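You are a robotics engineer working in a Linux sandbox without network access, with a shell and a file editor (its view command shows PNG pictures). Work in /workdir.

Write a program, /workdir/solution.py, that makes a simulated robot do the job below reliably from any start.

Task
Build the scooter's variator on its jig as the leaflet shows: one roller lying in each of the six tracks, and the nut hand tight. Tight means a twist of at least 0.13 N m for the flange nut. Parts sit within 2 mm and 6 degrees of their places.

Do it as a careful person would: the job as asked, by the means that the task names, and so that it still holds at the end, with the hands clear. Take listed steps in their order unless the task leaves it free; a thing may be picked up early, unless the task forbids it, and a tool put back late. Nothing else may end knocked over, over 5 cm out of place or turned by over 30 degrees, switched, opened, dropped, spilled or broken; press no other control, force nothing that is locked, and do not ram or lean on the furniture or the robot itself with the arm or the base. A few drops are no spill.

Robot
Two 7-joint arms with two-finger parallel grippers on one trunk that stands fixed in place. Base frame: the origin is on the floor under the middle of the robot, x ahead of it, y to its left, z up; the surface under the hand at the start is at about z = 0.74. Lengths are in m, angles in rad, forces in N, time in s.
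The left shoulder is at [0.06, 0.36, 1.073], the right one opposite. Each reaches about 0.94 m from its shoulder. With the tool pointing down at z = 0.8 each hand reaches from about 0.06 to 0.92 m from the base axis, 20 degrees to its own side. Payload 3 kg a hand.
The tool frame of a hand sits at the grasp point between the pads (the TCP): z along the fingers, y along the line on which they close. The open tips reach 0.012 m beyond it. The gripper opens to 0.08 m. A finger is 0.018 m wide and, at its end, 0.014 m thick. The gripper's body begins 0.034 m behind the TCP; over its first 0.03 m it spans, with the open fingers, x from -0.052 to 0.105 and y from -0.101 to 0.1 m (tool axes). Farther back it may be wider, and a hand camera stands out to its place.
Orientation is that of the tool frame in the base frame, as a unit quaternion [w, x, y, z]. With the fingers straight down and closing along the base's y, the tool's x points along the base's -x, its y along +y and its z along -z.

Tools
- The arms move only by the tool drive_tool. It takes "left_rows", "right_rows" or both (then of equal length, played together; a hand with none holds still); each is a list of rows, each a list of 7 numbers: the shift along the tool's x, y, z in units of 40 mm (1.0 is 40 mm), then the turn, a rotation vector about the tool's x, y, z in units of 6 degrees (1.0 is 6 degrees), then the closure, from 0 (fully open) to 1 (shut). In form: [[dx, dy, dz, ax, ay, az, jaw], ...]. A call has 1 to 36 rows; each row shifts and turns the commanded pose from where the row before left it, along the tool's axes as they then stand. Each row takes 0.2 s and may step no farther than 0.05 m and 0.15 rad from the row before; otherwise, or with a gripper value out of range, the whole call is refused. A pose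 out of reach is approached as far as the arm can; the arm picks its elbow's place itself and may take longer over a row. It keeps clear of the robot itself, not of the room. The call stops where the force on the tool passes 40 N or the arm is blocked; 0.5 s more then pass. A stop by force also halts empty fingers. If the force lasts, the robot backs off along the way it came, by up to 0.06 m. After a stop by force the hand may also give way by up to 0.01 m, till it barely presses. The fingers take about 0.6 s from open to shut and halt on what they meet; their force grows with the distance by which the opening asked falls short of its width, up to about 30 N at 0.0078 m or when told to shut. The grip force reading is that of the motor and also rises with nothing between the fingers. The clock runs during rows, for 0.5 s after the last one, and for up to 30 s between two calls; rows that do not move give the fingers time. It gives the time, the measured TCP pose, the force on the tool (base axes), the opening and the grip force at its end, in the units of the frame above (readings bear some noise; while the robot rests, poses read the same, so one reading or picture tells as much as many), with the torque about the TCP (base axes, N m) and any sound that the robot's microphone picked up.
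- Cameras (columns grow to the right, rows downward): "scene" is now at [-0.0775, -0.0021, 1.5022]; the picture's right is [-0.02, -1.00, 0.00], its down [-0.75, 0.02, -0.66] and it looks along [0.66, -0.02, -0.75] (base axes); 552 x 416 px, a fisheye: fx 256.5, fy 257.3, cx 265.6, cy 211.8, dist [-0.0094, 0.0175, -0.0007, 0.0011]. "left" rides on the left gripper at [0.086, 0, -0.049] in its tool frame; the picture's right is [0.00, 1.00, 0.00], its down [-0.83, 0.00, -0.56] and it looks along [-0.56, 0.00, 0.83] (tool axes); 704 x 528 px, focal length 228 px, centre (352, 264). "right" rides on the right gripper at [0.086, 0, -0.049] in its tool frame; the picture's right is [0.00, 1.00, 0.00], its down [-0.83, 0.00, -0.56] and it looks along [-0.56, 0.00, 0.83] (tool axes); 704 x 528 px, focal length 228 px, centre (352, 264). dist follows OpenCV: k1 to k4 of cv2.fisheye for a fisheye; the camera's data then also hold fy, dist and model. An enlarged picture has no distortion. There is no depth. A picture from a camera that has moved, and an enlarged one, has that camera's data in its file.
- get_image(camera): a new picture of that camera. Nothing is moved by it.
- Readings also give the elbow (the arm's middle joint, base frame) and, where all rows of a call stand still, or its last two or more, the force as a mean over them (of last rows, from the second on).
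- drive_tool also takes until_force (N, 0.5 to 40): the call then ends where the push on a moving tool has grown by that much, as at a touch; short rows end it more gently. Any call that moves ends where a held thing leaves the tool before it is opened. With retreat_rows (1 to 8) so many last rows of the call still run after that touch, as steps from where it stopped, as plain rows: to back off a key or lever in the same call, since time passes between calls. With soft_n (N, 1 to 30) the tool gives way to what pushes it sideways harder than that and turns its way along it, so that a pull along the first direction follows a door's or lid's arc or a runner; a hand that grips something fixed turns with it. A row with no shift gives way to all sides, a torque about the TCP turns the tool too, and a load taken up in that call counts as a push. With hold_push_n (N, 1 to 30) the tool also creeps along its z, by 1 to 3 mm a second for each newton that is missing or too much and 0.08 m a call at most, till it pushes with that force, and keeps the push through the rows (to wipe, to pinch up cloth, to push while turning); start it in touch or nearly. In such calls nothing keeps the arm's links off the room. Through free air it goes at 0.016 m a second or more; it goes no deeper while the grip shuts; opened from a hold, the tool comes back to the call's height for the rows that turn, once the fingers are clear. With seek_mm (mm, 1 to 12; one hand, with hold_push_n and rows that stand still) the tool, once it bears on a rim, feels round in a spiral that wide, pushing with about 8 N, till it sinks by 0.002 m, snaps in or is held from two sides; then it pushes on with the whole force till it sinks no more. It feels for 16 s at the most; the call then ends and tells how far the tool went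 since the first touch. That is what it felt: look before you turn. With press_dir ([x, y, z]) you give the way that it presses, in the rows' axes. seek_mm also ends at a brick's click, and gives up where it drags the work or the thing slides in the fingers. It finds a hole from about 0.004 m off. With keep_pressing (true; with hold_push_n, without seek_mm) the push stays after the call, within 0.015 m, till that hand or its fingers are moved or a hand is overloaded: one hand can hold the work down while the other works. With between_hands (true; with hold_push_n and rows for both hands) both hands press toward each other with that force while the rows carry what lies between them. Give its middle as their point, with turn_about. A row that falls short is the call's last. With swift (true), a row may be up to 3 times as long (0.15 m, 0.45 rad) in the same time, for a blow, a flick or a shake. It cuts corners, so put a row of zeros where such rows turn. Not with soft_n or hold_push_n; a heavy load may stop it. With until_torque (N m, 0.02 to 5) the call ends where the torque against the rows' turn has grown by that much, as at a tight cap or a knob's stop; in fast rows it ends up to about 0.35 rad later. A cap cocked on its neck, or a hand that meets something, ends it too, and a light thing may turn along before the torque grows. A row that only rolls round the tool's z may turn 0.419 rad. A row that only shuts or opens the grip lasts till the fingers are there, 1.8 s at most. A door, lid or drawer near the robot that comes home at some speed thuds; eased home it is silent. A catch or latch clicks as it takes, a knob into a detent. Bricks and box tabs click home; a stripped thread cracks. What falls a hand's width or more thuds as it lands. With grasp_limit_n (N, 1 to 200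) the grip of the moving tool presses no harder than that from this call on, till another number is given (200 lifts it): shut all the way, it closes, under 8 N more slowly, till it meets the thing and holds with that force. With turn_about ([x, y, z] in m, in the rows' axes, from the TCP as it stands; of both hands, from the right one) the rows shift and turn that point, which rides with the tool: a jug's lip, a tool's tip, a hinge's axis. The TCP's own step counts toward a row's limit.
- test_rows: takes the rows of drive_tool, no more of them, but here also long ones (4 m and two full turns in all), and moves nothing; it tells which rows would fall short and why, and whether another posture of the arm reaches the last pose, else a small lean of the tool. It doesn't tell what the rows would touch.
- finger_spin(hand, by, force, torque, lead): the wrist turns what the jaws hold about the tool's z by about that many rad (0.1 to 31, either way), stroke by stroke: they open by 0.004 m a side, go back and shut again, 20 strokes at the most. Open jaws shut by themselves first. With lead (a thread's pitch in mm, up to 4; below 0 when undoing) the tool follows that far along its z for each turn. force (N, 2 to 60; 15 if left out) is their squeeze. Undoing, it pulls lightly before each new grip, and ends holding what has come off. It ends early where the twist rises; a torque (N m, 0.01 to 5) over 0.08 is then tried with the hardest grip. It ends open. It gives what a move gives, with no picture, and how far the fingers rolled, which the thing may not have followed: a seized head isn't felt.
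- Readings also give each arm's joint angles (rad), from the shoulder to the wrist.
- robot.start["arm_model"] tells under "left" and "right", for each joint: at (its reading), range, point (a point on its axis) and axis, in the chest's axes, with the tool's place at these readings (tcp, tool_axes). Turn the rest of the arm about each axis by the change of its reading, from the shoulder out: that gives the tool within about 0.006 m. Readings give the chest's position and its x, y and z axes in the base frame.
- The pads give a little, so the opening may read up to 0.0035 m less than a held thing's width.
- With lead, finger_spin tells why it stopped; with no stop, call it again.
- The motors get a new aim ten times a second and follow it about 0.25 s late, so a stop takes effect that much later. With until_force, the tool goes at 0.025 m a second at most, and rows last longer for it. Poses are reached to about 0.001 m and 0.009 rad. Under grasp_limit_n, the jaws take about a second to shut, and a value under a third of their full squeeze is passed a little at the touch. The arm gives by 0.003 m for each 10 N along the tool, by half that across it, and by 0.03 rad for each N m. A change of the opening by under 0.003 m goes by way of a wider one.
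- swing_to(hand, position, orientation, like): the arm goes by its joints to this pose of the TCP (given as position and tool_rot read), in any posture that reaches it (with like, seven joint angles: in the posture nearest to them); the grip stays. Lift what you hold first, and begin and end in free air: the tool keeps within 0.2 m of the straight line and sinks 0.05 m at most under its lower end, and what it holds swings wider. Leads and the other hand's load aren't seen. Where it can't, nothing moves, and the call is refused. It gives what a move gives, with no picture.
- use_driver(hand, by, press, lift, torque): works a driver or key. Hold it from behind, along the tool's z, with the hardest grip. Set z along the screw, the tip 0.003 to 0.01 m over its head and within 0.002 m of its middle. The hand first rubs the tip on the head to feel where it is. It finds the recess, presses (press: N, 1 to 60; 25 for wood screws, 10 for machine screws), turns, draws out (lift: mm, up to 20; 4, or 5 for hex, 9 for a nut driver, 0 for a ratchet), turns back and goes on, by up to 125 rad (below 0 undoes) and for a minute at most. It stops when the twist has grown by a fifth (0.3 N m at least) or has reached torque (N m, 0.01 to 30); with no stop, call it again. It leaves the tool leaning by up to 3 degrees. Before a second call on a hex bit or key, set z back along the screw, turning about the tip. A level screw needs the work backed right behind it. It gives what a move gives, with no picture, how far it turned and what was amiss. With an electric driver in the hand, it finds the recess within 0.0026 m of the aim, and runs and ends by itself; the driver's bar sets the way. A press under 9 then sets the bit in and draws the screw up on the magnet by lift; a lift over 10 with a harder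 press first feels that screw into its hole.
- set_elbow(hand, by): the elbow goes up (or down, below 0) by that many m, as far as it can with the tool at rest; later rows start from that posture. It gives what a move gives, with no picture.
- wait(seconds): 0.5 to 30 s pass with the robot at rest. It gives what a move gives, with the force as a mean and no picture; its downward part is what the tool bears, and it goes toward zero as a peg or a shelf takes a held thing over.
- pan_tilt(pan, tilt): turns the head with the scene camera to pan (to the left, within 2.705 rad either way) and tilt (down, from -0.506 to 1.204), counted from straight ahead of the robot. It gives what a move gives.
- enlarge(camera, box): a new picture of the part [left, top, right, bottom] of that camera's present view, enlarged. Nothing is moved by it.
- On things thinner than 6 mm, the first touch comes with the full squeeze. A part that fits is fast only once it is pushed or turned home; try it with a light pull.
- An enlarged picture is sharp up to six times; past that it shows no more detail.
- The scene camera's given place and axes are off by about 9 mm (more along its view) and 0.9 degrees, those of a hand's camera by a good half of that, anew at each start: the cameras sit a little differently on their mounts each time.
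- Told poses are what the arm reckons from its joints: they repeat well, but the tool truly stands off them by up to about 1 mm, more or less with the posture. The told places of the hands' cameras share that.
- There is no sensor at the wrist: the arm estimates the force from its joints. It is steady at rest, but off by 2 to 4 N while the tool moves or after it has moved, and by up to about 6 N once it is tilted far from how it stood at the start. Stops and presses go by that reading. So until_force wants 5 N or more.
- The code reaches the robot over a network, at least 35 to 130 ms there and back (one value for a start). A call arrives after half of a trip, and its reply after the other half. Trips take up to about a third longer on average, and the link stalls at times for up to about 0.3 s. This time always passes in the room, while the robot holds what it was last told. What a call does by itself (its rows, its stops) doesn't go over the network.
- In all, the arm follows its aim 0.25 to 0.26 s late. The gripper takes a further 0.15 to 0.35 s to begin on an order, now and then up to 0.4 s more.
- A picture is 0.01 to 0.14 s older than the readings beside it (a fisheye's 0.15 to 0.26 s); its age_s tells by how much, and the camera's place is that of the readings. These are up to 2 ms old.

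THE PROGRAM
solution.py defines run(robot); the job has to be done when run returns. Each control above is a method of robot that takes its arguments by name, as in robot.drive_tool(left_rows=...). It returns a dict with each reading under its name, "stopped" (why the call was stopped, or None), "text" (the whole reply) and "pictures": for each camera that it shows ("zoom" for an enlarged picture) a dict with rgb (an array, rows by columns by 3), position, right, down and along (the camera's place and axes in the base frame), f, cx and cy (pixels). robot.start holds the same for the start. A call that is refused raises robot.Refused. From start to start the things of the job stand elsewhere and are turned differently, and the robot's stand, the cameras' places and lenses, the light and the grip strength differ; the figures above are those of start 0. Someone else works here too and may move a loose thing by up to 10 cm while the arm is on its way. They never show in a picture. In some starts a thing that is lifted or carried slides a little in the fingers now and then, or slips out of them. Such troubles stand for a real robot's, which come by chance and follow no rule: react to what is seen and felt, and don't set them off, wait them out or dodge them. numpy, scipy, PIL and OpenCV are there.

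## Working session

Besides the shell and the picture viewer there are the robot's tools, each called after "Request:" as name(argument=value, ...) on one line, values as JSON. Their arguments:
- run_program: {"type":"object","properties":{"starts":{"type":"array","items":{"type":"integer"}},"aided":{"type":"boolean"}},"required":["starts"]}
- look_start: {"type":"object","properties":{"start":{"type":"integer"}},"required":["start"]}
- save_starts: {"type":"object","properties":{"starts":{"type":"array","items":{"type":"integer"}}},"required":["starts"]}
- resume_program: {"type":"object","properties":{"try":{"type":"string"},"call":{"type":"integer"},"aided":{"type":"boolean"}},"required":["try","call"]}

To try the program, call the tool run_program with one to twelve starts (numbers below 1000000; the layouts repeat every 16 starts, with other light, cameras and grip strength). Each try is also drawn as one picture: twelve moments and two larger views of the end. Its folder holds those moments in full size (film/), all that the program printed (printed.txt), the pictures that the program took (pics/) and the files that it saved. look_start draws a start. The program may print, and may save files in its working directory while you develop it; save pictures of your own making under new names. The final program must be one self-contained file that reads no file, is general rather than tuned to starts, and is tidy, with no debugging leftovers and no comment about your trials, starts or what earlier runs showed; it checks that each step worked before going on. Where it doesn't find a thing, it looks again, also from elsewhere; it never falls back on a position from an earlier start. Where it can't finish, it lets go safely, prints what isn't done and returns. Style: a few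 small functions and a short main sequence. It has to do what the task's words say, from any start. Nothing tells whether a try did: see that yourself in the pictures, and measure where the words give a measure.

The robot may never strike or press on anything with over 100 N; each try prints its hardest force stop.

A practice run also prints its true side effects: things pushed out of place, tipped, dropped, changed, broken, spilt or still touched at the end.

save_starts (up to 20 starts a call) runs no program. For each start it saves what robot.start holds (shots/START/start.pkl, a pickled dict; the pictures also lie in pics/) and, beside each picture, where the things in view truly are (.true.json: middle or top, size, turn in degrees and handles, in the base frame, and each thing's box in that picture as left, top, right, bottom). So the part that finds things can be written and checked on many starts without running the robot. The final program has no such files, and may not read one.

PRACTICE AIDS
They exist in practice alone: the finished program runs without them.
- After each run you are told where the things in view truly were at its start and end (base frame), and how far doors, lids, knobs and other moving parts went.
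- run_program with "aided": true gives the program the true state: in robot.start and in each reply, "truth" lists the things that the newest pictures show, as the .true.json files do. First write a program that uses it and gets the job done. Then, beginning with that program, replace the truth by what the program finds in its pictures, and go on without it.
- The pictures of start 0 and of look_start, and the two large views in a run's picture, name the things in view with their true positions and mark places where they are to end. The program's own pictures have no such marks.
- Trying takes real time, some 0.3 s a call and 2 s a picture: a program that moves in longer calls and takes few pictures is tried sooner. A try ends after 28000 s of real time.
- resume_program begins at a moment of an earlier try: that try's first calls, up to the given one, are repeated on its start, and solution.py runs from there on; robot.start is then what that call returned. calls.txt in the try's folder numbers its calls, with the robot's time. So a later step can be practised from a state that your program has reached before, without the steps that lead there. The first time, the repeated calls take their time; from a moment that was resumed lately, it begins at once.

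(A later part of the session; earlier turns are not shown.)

```bash
cd /workdir && wc -l src/* && ls dev runs | head -150
```

```text
   98 src/1_base.py
  172 src/2_shapes.py
  203 src/3_vision.py
  226 src/4_hand.py
  244 src/5_bench.py
  239 src/6_plan.py
  437 src/7_job.py
   50 src/8_main.py
 1669 total
dev:
X0.pkl
ba.py
devlog.py
dimfit.py
dims.py
e1.py
e2.py
e3.py
e4.py
e5.py
e6.py
e7.py
e8.py
ed.py
exp_common.py
final_v7.py
geo.py
lib0.py
mk.sh
mkexp.py
mont.py
mount0.pkl
show.py
src_v1
src_v2
src_v3
src_v4
src_v5
src_v6
src_v7
src_v7_final
src_v8
st.py
t_drag.py
t_drag2.py
t_drag3.py
t_drag4.py
t_find.py
t_held.py
t_hide.py
t_jig.py
t_lay.py
t_map.py
t_miss.py
t_miss2.py
t_plan.py
t_regard.py
t_rel.py
t_seat.py
t_up.py
topview.py
truth.py
util.py
x1.py
x2.py
x3.py
x4.py
x5.py
x6.py
x7.py
x8.py
x9.py

runs:
002_start1
003_start0
004_start0
005_start0
006_start0
007_start0
008_start0
009_start0
010_start0
011_start0
012_start0
013_start0
014_start0
015_start16
015_start20
015_start25
015_start29
016_start17
016_start18
016_start19
016_start21
016_start22
016_start23
016_start24
016_start26
016_start27
016_start28
016_start30
016_start31
017_start0
017_start15
017_start2
017_start7
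018_start32
018_start39
018_start40
018_start41
018_start44
018_start47
019_start32
020_start32
021_start47
022_start39
023_start32
024_start47
025_start39
026_start39
027_start39
028_start100
028_start101
028_start102
028_start103
028_start104
028_start106
028_start107
028_start111
028_start96
028_start97
028_start98
028_start99
029_start101
030_start101
031_start101
032_start101
033_start101
034_start101
035_start106
036_start112
036_start113
036_start114
036_start115
036_start116
036_start117
036_start118
036_start121
036_start122
036_start124
036_start125
036_start126
037_start113
038_start121
039_start117
040_start117
041_start128
041_start129
```

```bash
cd /workdir && cat src/5_bench.py src/6_plan.py
```

```text
# ----------------------------------------------------------------- the bench

TABLE_TOP = box(0, 2000, -2000, 2000, TABLE)
# In the jig's frame: its white label, the room that the work takes, and what stands behind it.
LABEL = strokes([rectangle(-68, -60, 47, 14.2)], 1)[0]
WORK = np.vstack([circle(47, 36), circle(47, 78), circle(8, 108)])
FURNITURE = [box(37, 450, -585, -215, 62), box(37, 60, -585, -223, 72), box(37, 55, -415, -335, 94),
             box(175, 450, -220, 240, 260), box(50, 450, 200, 390, 35), box(68, 450, 440, 700, 45)]
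# The pegs and rails on the right and the left board, and how high parts lie on their pegs.
PEGS = {-1: [box(x - 5, x + 5, y - 9, y + 9, 17) for x in (0, 60) for y in (-80, 0, 80)]
        + [Block(19, 3, frame=shift((-60, y, 0))) for y in (-80, 0, 80)],
        1: [Block(26, 7, frame=shift((-60, y, 0))) for y in (-95, -30, 35, 100)]
        + [Block(26, 10, frame=shift((38, y, 0))) for y in (-65, 70)]}
STANDS = {SHIM: 10, WASHER: 10, PLATE: 11.5}

# The leaflet's steps, with the number of parts.
ORDER = {SHIM: 1, SLEEVE: 1, SHEAVE: 1, ROLLER: 6, PLATE: 1, BUSH: 3, WASHER: 1, NUT: 1}
# Heights over the table at which the parts on the shaft sit (the nut before it is turned), and are let go.
SEATS = {SHIM: 47, SLEEVE: 49, SHEAVE: 49.2, PLATE: 76.4, WASHER: 89.2, NUT: 99}
RELEASES = {SHIM: 72, SLEEVE: 56, SHEAVE: 52, PLATE: 78, WASHER: 95, NUT: 98}
SHAFT_TIP, NUT_SEAT = 104.5, 92
# The seats on the sheave. A roller's x points outward and its y up.
ON_SHEAVE = {ROLLER: [turn(Z * a) @ shift((21.4, 0, 17.8)) @ turn(X * 90) @ shift(-ROLLER.middle) for a in TRACKS],
             BUSH: [shift(pin + Z * 24.8) for pin in PINS]}
ROTOR = (SHEAVE, ROLLER, PLATE, BUSH)  # what turns as one on the shaft
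SHEAVE_YAW = 62  # a pin toward the label, once the nut has dragged it round a little


class Part:
    """A shape at a pose, and how well it fitted a picture there; real: the part that is imagined to lie so."""

    def __init__(self, shape, pose, score=1.0, real=None):
        self.shape, self.pose, self.score, self.real = shape, pose, score, real or self
        self.middle, self.corners = apply(pose, shape.middle), apply(pose, shape.corners)
        self.blocks = [block.moved(pose) for block in shape.blocks]
        self.hull = self.middle + 1.15 * (apply(pose, shape.points) - self.middle)

    def overlaps(self, other):
        return norm((self.middle - other.middle)[:2]) < max(self.shape.radius, other.shape.radius) + 3


def on_its_side(T):
    """A lying part's pose, rolled so that its y is level, as the jaws will roll it."""
    roll = -np.degrees(np.arctan2(T[2, 1], -T[2, 0]))
    return T @ turn(Z * roll) if abs(T[2, 2]) < 0.5 else T


class Bench:
    """What is known of the table: the jig and what is built on it, the boards and the loose parts."""

    def __init__(self, hands):
        self.hands, self.jig, self.furniture = hands, None, []
        self.boards, self.sightings, self.built = {}, [], []
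        self.last_place = np.zeros(3)
        self.setbacks, self.patience, self.chance = 0, 30, np.random.default_rng(0)

    def whim(self, count):
        """Random costs that grow with each setback, so that what failed isn't tried the same way again."""
        return self.chance.random(count) * min(self.setbacks, 4)

    def fitted(self, shape):
        return [part for part in self.built if part.shape is shape]

    def move_built(self, part, T, riders=()):
        """Corrects the pose of a built part, and moves the parts of some other shapes with it."""
        change = T @ inv(part.pose)
        self.built = [Part(other.shape, change @ other.pose) if other is part or other.shape in riders else other
                      for other in self.built]

    def centre(self):
        """Takes the sleeve and the sheave to sit true on the shaft. The fingers have so little room
        at the tracks that the errors of a picture would seem to leave none."""
        for shape, riders in ((SLEEVE, ()), (SHEAVE, ON_SHEAVE)):
            part, = self.fitted(shape)
            self.move_built(part, self.on_shaft(SEATS[shape], bearing(part.pose[:3, 0])), riders)

    @staticmethod
    def settled(shape, T):
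        """A part that was let go just over the table, as it will come to rest."""
        spot = apply(T, shape.middle) * (1, 1, 0) + Z * (TABLE - 0.5)
        tilt = 90 * round(angle_between(T[:3, 2], Z) / 90)
        return Part(shape, shape.resting(spot, tilt, bearing(T[:3, 2 if tilt == 90 else 0])), 0.99)

    def missing(self, shape):
        """How many parts of a shape are still to be built in."""
        return ORDER[shape] - len(self.fitted(shape))

    def on_shaft(self, height, yaw):
        return shift(apply(self.jig, Z * height)) @ turn(Z * yaw)

    def on_work(self, points):
        return norm((points - self.jig[:3, 3])[..., :2], axis=-1) < 43

    def is_free(self, shape, seat):
        return not any(Part(shape, seat).overlaps(part) for part in self.fitted(shape))

    def seats(self, shape):
        """The poses in which the parts of a shape are to sit."""
        if shape in ON_SHEAVE:
            return [self.fitted(SHEAVE)[0].pose @ seat for seat in ON_SHEAVE[shape]]
        if shape is PLATE:
            return [self.on_shaft(SEATS[shape], bearing(self.fitted(SHEAVE)[0].pose[:3, 0]))]
        return [self.on_shaft(SEATS[shape], bearing(self.jig[:3, 0]) + SHEAVE_YAW)]

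    def free_seats(self, shape):
        return [seat for seat in self.seats(shape) if self.is_free(shape, seat)]

    def screened(self, view, shape):
        """A view of the work, set up to leave out what its other parts hide of a shape."""
        view.screens = self.furniture[len(FURNITURE) + 1:] + [
            block for part in self.built if part.shape is not shape for block in part.blocks]
        return view

    @property
    def loose(self):
        """The loose parts: the best sightings, one for each place and no more of a shape than there are."""
        parts = []
        for part in sorted(self.sightings, key=lambda part: -part.score):
            if (sum(other.shape is part.shape for other in parts) < self.missing(part.shape)
                    and not any(part.overlaps(other) for other in parts)):
                parts.append(part)
        return parts

    def set_jig(self, jig):
        self.jig = jig
        self.furniture = [block.moved(jig) for block in FURNITURE + JIG.blocks]

    def blocks(self, but=None):
        """All obstacles, but for one part."""
        parts = self.loose + self.built + list(self.boards.values())
        parts = [part for part in parts if not but or part is not but.real]
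        return ([TABLE_TOP] + self.furniture + [block for part in parts for block in part.blocks]
                + [peg.moved(board.pose) for side, board in self.boards.items() for peg in PEGS[side]])

    def hides(self, part, eye):
        """Whether much of a part is behind something, as seen from a point."""
        sight = np.linspace(part.corners, eye, 80)[6:]
        return np.any([block.distance(sight).min(axis=0) < 1 for block in self.blocks(part)], axis=0).mean() > 0.2

    def open_ground(self, points):
        """Which points lie over the table's top, clear of the furniture and of the jig's bright spots."""
        x, y, _ = np.moveaxis(apply(inv(self.jig), points), -1, 0)
        clear = [block.distance(points) > 0 for block in self.furniture[:len(FURNITURE)]]
        return np.all(clear + [np.abs(x + 22) < 208, np.abs(y) < 610,
                               np.hypot(np.abs(x) - 63, np.abs(y) - 78) > 9,
                               (np.abs(x + 63) > 9) | (np.abs(y) > 53)], axis=0)

    @property
    def slabs(self):
        return [board.blocks[0] for board in self.boards.values()] + [JIG.blocks[0].moved(self.jig)]

    def overhang(self, point, lift):
        """How far a point lies beside the board or the jig's base that is this high; for the table, within any."""
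        gaps = [slab.distance(point * (1, 1, 0) + Z * (TABLE + 6)) for slab in self.slabs if lift in (0, slab.top)]
        return min(gaps, default=np.inf) if lift else 4 - min(gaps)

    def recognise(self, view, pixel, shape, reach):
        """The part of a shape, at rest in any way, that best fits the picture near a pixel."""
        sag = 6 if shape.period == 120 else 0.7
        floors = {(0, 0), (JIG.blocks[0].top, 0), (BOARD.height, 0), (BOARD.height, STANDS.get(shape, 0))}
        fits = [(0.0, np.eye(4))]
        for rests, (lift, stand) in itertools.product(shape.rests, floors):
            tilt, height = sag if abs(rests[0][2, 2]) > 0.5 else 5, apply(rests[0], shape.middle)[2]
            point = view.on_level(pixel, TABLE + lift + stand + height) - Z * height
            if self.overhang(point, lift) < 6:
                view.screens = [slab for slab in self.slabs if not lift and slab.distance(point + Z) < 25]
                score, T = locate(view, shape, [shift(point) @ T for T in rests], reach, (5, 5, sag, tilt, tilt, 10))
                fits.append((score * (0.75 if self.overhang(apply(T, shape.middle), lift) > 2 * sag else 1), T))
        score, T = max(fits, key=lambda fit: fit[0])
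        return Part(shape, on_its_side(T), score)

    def find_board(self, view, side):
        for pixel in itertools.islice(view.patches(WOOD, 200, 0.5, self.open_ground), 1):
            point = view.on_level(pixel, TABLE + 12) - Z * 12
            guesses = [shift(point + X * x) @ T for T in BOARD.rests[0] for x in (-20, 20)]
            score, T = locate(view, BOARD, guesses, 45, (9, 9, 0.3, 0.1, 0.1, 3))
            if score > 0.5:
                self.boards[side] = Part(BOARD, T @ turn(Z * 180 * (T[0, 0] < 0)), score)

    def find_parts(self, view):
        """Takes note of the loose parts in a picture."""
        known = [apply(self.jig, WORK)] + [part.hull for part in self.loose if part.score > 0.7]
        for shapes in ([SHEAVE], [PLATE], [ROLLER], [BUSH, NUT, SLEEVE, SHIM, WASHER]):
            size, least, reach = (70, 0.3, 22) if shapes[0].period == 120 else (15, 0.15, 9)
            shapes = [shape for shape in shapes if self.missing(shape)]
            for pixel in view.patches(shapes[0].tint, size, least, self.open_ground, known) if shapes else ():
                parts = [self.recognise(view, pixel, shape, reach) for shape in shapes]
                parts = [part for part in parts if part.score > (0.3 if part.shape is ROLLER else 0.42)]
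                known += [part.hull for part in sorted(parts, key=lambda part: part.score)[-1:]]
                self.sightings += [part for part in parts if self.open_ground(part.middle * (1, 1, 0) + Z * 750)
                                   and view.shows(part.middle + circle(14, 0)).all()]

    def refit(self, view):
        """Corrects the poses of the plate and the sheave, which turn freely, by a picture of the work."""
        shapes = [shape for shape in (PLATE, SHEAVE) if self.fitted(shape)][:1 + bool(self.missing(BUSH))]
        for shape, play, riders in zip(shapes, (28, 4), (ROTOR, ON_SHEAVE)):
            part, lead = self.fitted(shape)[0], self.fitted(shapes[0])[0]
            yaw = wrap(bearing(lead.pose[:3, 0]) - bearing(part.pose[:3, 0]), 120)
            guesses = [part.pose @ turn(Z * (yaw + a)) for a in range(-play, play + 1, 4)]
            score, T = locate(self.screened(view, shape), shape, guesses, 1, (0.5, 0.5, 0.3, 0.3, 0.3, 3))
            if score > 0.45:
                self.move_built(part, T, riders)

    def check_seat(self, view, shape, seat):
        """Takes note of the part that sits in a seat, or is caught above it."""
        lifts = np.arange(0, TABLE + SHAFT_TIP + 2 - seat[2, 3], 2.5)
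        guesses = [raised(T, lift) for T in spun(seat, shape.period, 6) for lift in lifts]
        score, T = locate(self.screened(view, shape), shape, guesses, 1, (0.5, 0.5, 1.5, 2, 2, 5), keep=5)
        off = apply(T, shape.middle) - apply(seat, shape.middle)
        if score > 0.45 and norm(off[:2]) < 2.5:
            (self.built if off[2] < {BUSH: 3.7, NUT: 3}.get(shape, 2) else self.sightings).append(Part(shape, T))

    def check_track(self, view, seat):
        """Takes note of whether a roller lies in a track, if the track is in sight."""
        back = apply(seat, lattice((-3, 0, 3), [7.7], (3, 5, 8, 10)))
        seen = self.screened(view, ROLLER).sees(back)
        if seen.mean() < 0.5:
            return
        self.built = [part for part in self.built if part.shape is not ROLLER or not part.overlaps(Part(ROLLER, seat))]
        if view.tinted(view.colours(back[seen]), BLUE).mean() > 0.4:
            middle = seat @ shift(ROLLER.middle)
            guesses = [raised(middle, lift) @ turn(way) @ shift(-ROLLER.middle)
                       for way, lift in ((Y * 0, 0), (Y * 90, 3.6), (Y * 45, 5), (Y * -45, 5), (X * 90, 6.5))]
            fits = [locate(view, ROLLER, [T], 2, (1, 1, 1, 4, 4, 4)) for T in guesses]
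            if fits[0][0] > max(0.3, *(score for score, _ in fits[1:])):
                self.built.append(Part(ROLLER, seat))

    def find_stray(self, view, shape):
        """Takes note of a small part that lies on the work, out of its place."""
        top = TABLE + (78.5 if self.fitted(PLATE) else 66)
        known, fits = [part.hull for part in self.fitted(shape)], []
        for pixel in view.patches(shape.tint, 15, 0.3, self.on_work, known, top + 7):
            spot = view.on_level(pixel, top + 7) - Z * 7
            guesses = [shape.resting(spot, tilt, yaw) for tilt in (0, 30, 60, 90, 180) for yaw in range(0, 360, 20)]
            fits.append(locate(self.screened(view, shape), shape, guesses, 8, (3, 3, 2, 15, 15, 15), keep=6))
        fits = [fit for fit in fits if norm((apply(fit[1], shape.middle) - self.jig[:3, 3])[:2]) > 12]
        score, T = max(fits, key=lambda fit: fit[0], default=(0.0, None))
        if score > (0.3 if shape is ROLLER else 0.6):
            self.sightings.append(Part(shape, T, score))

    def forget(self, point, radius, axes=(1, 1, 0)):
        self.sightings = [part for part in self.sightings if norm((part.middle - point) * axes) > radius]


# ------------------------------------------------------------------ planning

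class Grip(NamedTuple):
    """A way to hold a part: the tool's pose in the part's frame."""
    tool: np.ndarray
    width: float
    cost: float


class Plan(NamedTuple):
    """A way to take a part from its pose (start) to another (goal), which may be a stop on the table."""
    cost: float
    hand: Hand
    part: Part
    grip: Grip
    start: np.ndarray
    goal: np.ndarray = None
    stopover: bool = False


def clearance(tools, width, blocks):
    """How close the hand comes to some blocks at each of some poses, up to 8."""
    body = hand_points(width)
    x, y, z = np.moveaxis(tools[:, :3, :3] @ body.T + tools[:, :3, 3:], 1, 0).reshape(3, -1).astype(np.float32)
    owners, room = np.repeat(np.arange(len(tools)), len(body)), np.full(len(tools), 8.0)
    for block in sorted(blocks, key=lambda block: -block.summit):
        low = z < block.summit + 8
        if low.sum() < 0.7 * len(low):
            x, y, z, owners, low = x[low], y[low], z[low], owners[low], low[low]
        reach = np.abs(block.frame[:2, :3]) @ (*np.add(block.half, block.radius), block.top) + 8
        u, v = block.frame[:2, 3].tolist()
        near = low & (np.abs(x - u) < reach[0]) & (np.abs(y - v) < reach[1])
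        np.minimum.at(room, owners[near], block.distance(np.stack([x[near], y[near], z[near]], axis=1)))
    return room


def drawn_up(tool, height):
    """A tool's pose, drawn upward along the faces of its fingers."""
    return shift(height * unit(Z - tool[:3, 1] * tool[2, 1])) @ tool


def tightness(room):
    return np.where(room > 0.05, 4 * np.exp(-np.abs(room) / 1.5), np.inf)


def side_grips(shape, width, span, heights, spins=(0,), most=180):
    """Grips across a part's axis, within a span of its height, with the tool tipped by up to most."""
    line = np.outer(np.linspace(*span, 12), Z)
    grips = []
    for tip, height, x in itertools.product(TIPS[np.abs(TIPS) <= most], heights, (-4.5, -2, 0, 2, 4.5)):
        corner = 4.5 * (np.abs(polar(1, tip)).sum() - 1) * (abs(tip) <= 60)  # how much lower it reaches when tipped
        tool = shift(Z * (height + corner)) @ attitude(spins[0], tip) @ shift((-x, 0, -7.5))
        u, _, w = apply(inv(tool), line).T
        depths = np.min([9 - np.abs(u), 12 - w, w + 7], axis=0)
        hold = min(1, np.clip(depths / 2.5, 0, 1).mean() * max(1, (span[1] - span[0]) / 8))
        for T in [turn(Z * (spin - spins[0])) @ tool for spin in spins] if hold > 0.25 else ():
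            own = tightness(clearance(T[None], width + 0.3, shape.blocks[1:]))[0]
            grips += [Grip(T, width, 1.5 / hold - 1.5 + own + abs(u.mean()) / 10)] * int(own < np.inf)
    return grips


def corner_grips(width):
    """Grips on a thin ring that lies flat on the table, with the lowest corners of tipped fingers."""
    return [Grip(shift((0.7 * np.sign(tip), 0, 0.2)) @ attitude(0, tip) @ shift((9 * np.sign(tip), 0, -12)), width, 6)
            for tip in (20, -20, 30, -30, 38, -38)]


TIPS = np.array([0, 180] + [sign * tip for sign in (1, -1)
                            for tip in (10, 20, 30, 38, 45, 60, 75, 90, 105, 120, 135, 150, 165)])
GRIPS = {
    SHIM: side_grips(SHIM, 27, (0.4, 1.6), (-0.5, 4.7), most=45) + corner_grips(27),
    WASHER: side_grips(WASHER, 22, (0.4, 2.1), (1, 4.7), most=45) + corner_grips(22),
    SLEEVE: side_grips(SLEEVE, 20, (0.5, 27.5), (19, 24), most=90),
    SHEAVE: side_grips(SHEAVE, 27, (17.8, 25.5), [23.7], (0, 60), 45),
    PLATE: side_grips(PLATE, 25.6, (2, 12.3), [9.5], range(0, 120, 15), 45),
    BUSH: side_grips(BUSH, 15.5, (5.5, 14.6), (7, 10, 12, 14, 16.5)),
    NUT: side_grips(NUT, 19, (1.6, 14), (9, 12, 15), most=90) + side_grips(NUT, 23, (0.3, 1.6), (1, 5)),
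    PIN: side_grips(PIN, 5.8, (29, 37.7), [34.5], most=45),
    ROLLER: side_grips(ROLLER, 16, (0.8, 12.2), (6.5, 9), most=90)
    + [Grip(shift(ROLLER.middle) @ turn(X * 90) @ shift((-side * x, 0, -z)), 13, cost) for side in (-1, 1)
       for x, z, cost in ((2, 12, 0), (4.5, 14.5, 0.3), (9, 12, 0.3), (12.2, 13.6, 0.5), (2, 16.5, 3))],
}
PINCHES = [Grip(attitude(yaw, tip) @ turn(X * roll) @ shift((-x, 0, -z)), 0, cost + abs(roll) / 10)
           for yaw in range(0, 360, 15) for tip in (0, 15, -15, 30, -30, 45) for roll in (0, 15, -15)
           for x, z, cost in ((0, 9, 6), (4.5, 9, 6.5), (-4.5, 9, 6.5), (0, 12, 7.5), (6.5, 11.5, 8), (-6.5, 11.5, 8),
                              (0, 14, 11), (7, 13.5, 12), (-7, 13.5, 12))]
# Shut fingers that push along x with the lowest corner of one side, or drag with their lowest edge, at the origin.
PUSHES = [Grip(shift((-14, side, 0)) @ attitude(yaw, tip) @ shift((9 * np.sign(tip), 0, -12)), 0, abs(side) / 7)
          for yaw in (90, -90) for tip in (0, 10, -10, 20, -20, 30, -30, 45) for side in (0, -3, 3, -5, 5, -7, 7)]
DRAGS = [Grip(attitude(yaw, tip) @ shift((9 * np.sign(tip), side, -12)), 0, 0)
         for yaw in range(0, 360, 15) for tip in (0, 15, -15, 30, -30, 45) for side in (0, -9, 9)]
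# How a roller is held in its track: cost, how far out from and up over its seat, and the outward lean of the
# fingers, which have to pass between the shaft and a pin and end just over the sleeve.
LAYINGS = ((0, 2.0, 4.7, 15), (0.5, 1.4, 4.3, 18), (2, 1.0, 4.5, 20), (5, 0.9, 5.7, 22))


def hold_costs(hand, tools, width, blocks):
    """How hard it is for a hand to stand at some poses; infinite where it can't."""
    lean = angle_between(tools[..., :3, 2], -Z)
    costs = np.where(lean < 62, (lean / 25) ** 2 + 6 * np.maximum(-tools[..., 2, 0], 0), np.inf)
    strain, roll = hand.strain(tools[costs < np.inf]), hand.posture(tools[costs < np.inf])[3]
    costs[costs < np.inf] += np.where(strain < 1, 3 * (strain ** 2 + strain ** 8) + ((roll + 10) / 200) ** 2, np.inf)
    costs[costs < np.inf] += tightness(clearance(tools[costs < np.inf], width, blocks))
    return costs


def best_holds(hand, shape, grips, places, blocks):
    """For each grip (all of one width), the least cost of it at one of some places (cost, pose), and that pose."""
    poses = (np.array([pose for _, pose in places])[:, None] @ shape.likenesses).reshape(-1, 4, 4)
    costs = hold_costs(hand, poses[:, None] @ np.array([grip.tool for grip in grips]), grips[0].width, blocks)
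    costs += np.repeat([cost for cost, _ in places], len(shape.likenesses))[:, None]
    return costs.min(axis=0), poses[costs.argmin(axis=0)]


def cheapest(plans):
    return min((plan for plan in plans if plan and plan.cost < np.inf), key=lambda plan: plan.cost, default=None)


def pick_plans(bench, hands, part):
    """The ways to take hold of a part, grouped by hand and width; their goals are left open."""
    groups = []
    for hand in hands:
        for _, grips in itertools.groupby(GRIPS[part.shape], lambda grip: grip.width):
            grips = list(grips)
            costs, starts = best_holds(hand, part.shape, grips, [(0, part.pose)], bench.blocks(part))
            costs += bench.whim(len(costs)) + 20 * max(0.5 - part.score, 0)
            groups.append([Plan(cost + grip.cost, hand, part, grip, start)
                           for cost, grip, start in zip(costs, grips, starts) if cost < np.inf])
    return [group for group in groups if group]


def pinch_plans(bench, hands, part):
    """The same for a rough pinch, heedless of how it lies, that gets a small part out of a corner."""
    tools = shift(part.middle) @ np.array([pinch.tool for pinch in PINCHES])
    _, closing, pointing = np.abs(part.pose[:3, 2] @ tools[:, :3, :3]).T
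    shallow = dot(part.middle - tools[:, :3, 3], tools[:, :3, 2]) > 13
    sound = ~(shallow & (closing < 0.8) & (pointing < 0.6))  # else the fingers ride up over its round side
    width, blocks, groups = 2 * part.shape.radius + 1, bench.blocks(part), []
    for hand in hands if part.shape in (ROLLER, BUSH, NUT) else ():
        costs = hold_costs(hand, tools, width, blocks) + np.where(sound, 0, np.inf)
        costs += [pinch.cost for pinch in PINCHES] + bench.whim(len(costs))
        ways = {k: np.array([drawn_up(tools[k], height) for height in (12, 24, 36)]) for k in np.argsort(costs)[:24]}
        best = [k for k, way in ways.items() if costs[k] < np.inf and clearance(way, width, blocks).min() > 0]
        groups.append([Plan(costs[k], hand, part, Grip(inv(part.pose) @ tools[k], width, 0), part.pose)
                       for k in best[:8]])
    return [group for group in groups if group]


def complete(bench, groups, goals):
    """The best of some ways to hold a part by which it can be brought to one of some goals."""
    plans = []
    for group in groups:
        hand, part = group[0].hand, group[0].part
        costs, ends = best_holds(hand, part.shape, [plan.grip for plan in group], goals, bench.blocks(part))
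        plans += [plan._replace(cost=plan.cost + cost, goal=end) for plan, cost, end in zip(group, costs, ends)]
    return cheapest(plans)


def free_spot(bench, part):
    """A roomy place on the table, well in from its edge, that both hands reach well."""
    spots = apply(bench.jig, lattice(range(-170, 41, 15), range(-450, 451, 15), [5]))
    room = np.min([block.distance(spots) for block in bench.blocks(part) if block is not TABLE_TOP], axis=0)
    room = np.minimum(room, spots[:, 0] - bench.jig[0, 3] + 205) - part.shape.radius
    tools = np.array([shift(spot) @ attitude(0) for spot in spots])
    costs = sum(hand.strain(tools) for hand in bench.hands) + norm(spots - bench.jig[:3, 3], axis=1) / 300
    return spots[(costs - np.minimum(room, 45) / 10 + bench.whim(len(spots)) / 4).argmin()] * (1, 1, 0) + Z * TABLE


def drop_offs(shape, spot, tilt, yaw):
    """The places (cost, pose) at which a part may be let go to come to rest so; the first is that rest."""
    askew = [(tilt + more, yaw) for more in (-18, 18)] if tilt else [(15, a) for a in range(0, 360, 45)]
    return [(3, shape.resting(spot, tilt, yaw))] + [(5, shape.resting(spot, *way)) for way in askew if shape.topples]


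def plan_stopover(bench, groups, goals):
    """A way to set a part down so that it can then be brought to a goal, stood up, or at least lies better."""
    part = groups[0][0].part
    shape, spot, plans = part.shape, free_spot(bench, part), []
    for tilt in (0, 90, 180)[int(shape is ROLLER):len(shape.rests)]:
        if tilt == 90 and shape is not ROLLER:
            goals = goals + [(cost + 4, T) for cost, T in drop_offs(shape, spot, 0, 0)]
        for yaw in range(0, 360, 30) if tilt == 90 else range(0, max(shape.period, 1), 15):
            places = drop_offs(shape, spot, tilt, yaw)
            plan = complete(bench, groups, places)
            if plan and not any(other.cost < plan.cost + 2 for other in plans):
                onward = complete(bench, pick_plans(bench, bench.hands, Part(shape, places[0][1], real=part)), goals)
                plans.append(plan._replace(cost=plan.cost + (onward.cost if onward else 35), stopover=True))
        if plans and (tilt or cheapest(plans).cost < 18):
            break
    return cheapest(plans)


def plan_shove(bench, part):
    """The cost, the hand, the tool's first pose and the shift by which a part is best slid into more room."""
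    blocks, points = bench.blocks(part), apply(part.pose, part.shape.points) - part.middle
    foot, top = points[:, 2].min() + 1, points[:, 2].max()
    options = [(np.inf, None, None, None)]
    for way in polar(np.array([[24], [45], [80]]), np.arange(0, 360, 15)).reshape(-1, 3):
        track = part.middle + np.linspace(0, 1, 12)[:, None] * way
        room = np.min([block.distance(track) for block in blocks if block.summit > part.middle[2] - 3], axis=0)
        if room.min() < min(room[0], 11) - 1 or bench.on_work(part.middle):
            continue
        rear = turn(Z * bearing(way)) @ shift(X * ((points @ unit(way)).min() - 3))
        kinds = [(0, 0, raised(rear, foot), PUSHES), (3, 0, raised(rear, max(foot, top - 2.5)), PUSHES),
                 (3 + norm(np.cross(way, part.pose[:3, 2])) / 4, 2.5, shift(Z * top), DRAGS)]
        moved = Part(part.shape, shift(0.4 * way) @ part.pose, real=part)  # what rolls goes only part of the way
        holds = pick_plans(bench, bench.hands, moved) or pinch_plans(bench, bench.hands, moved)
        onward = cheapest(sum(holds, [])).cost if holds else 25
        for hand, (cost, push, place, grips) in itertools.product(bench.hands, kinds):
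            tools = shift(part.middle) @ place @ np.array([grip.tool for grip in grips])
            costs = np.max([hold_costs(hand, shift(s * unit(way)) @ tools, -OPENING, blocks)
                            for s in (0, 4, 8, 13, 20, norm(way) / 2, norm(way))], axis=0)
            costs += cost + onward + bench.whim(len(tools)) + [grip.cost for grip in grips]
            options.append((costs.min(), hand, raised(tools[costs.argmin()], -push), way))
    return min(options, key=lambda option: option[0])


def releases(shape, seat):
    """The places (cost, pose) at which a part may be let go over its seat."""
    if shape is ROLLER:
        return [(cost, seat @ shift((out, up, 0)) @ turn(Z * -lean)) for cost, out, up, lean in LAYINGS]
    if shape is BUSH:
        return [(0, seat)]
    goal = raised(seat, RELEASES[shape] - SEATS[shape])
    others = spun(goal, shape.period, 15) if shape is not PLATE else []
    return [(0, goal)] + [(1.5 * (shape is SHEAVE), T) for T in others[1:]]


def choose(bench, parts, goals):
    """The best way to bring one of some parts to one of some goals, or nearer to it."""
    holds = [pick_plans(bench, bench.hands, part) for part in parts]
    plans = [complete(bench, groups, goals) for groups in holds]
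    for part, groups in zip(parts, holds):
        if not any(plan and plan.cost < 12 for plan in plans):
            groups = groups + pinch_plans(bench, bench.hands, part)
            plans += [plan_stopover(bench, groups, goals)] if groups else []
    return cheapest(plans)
```

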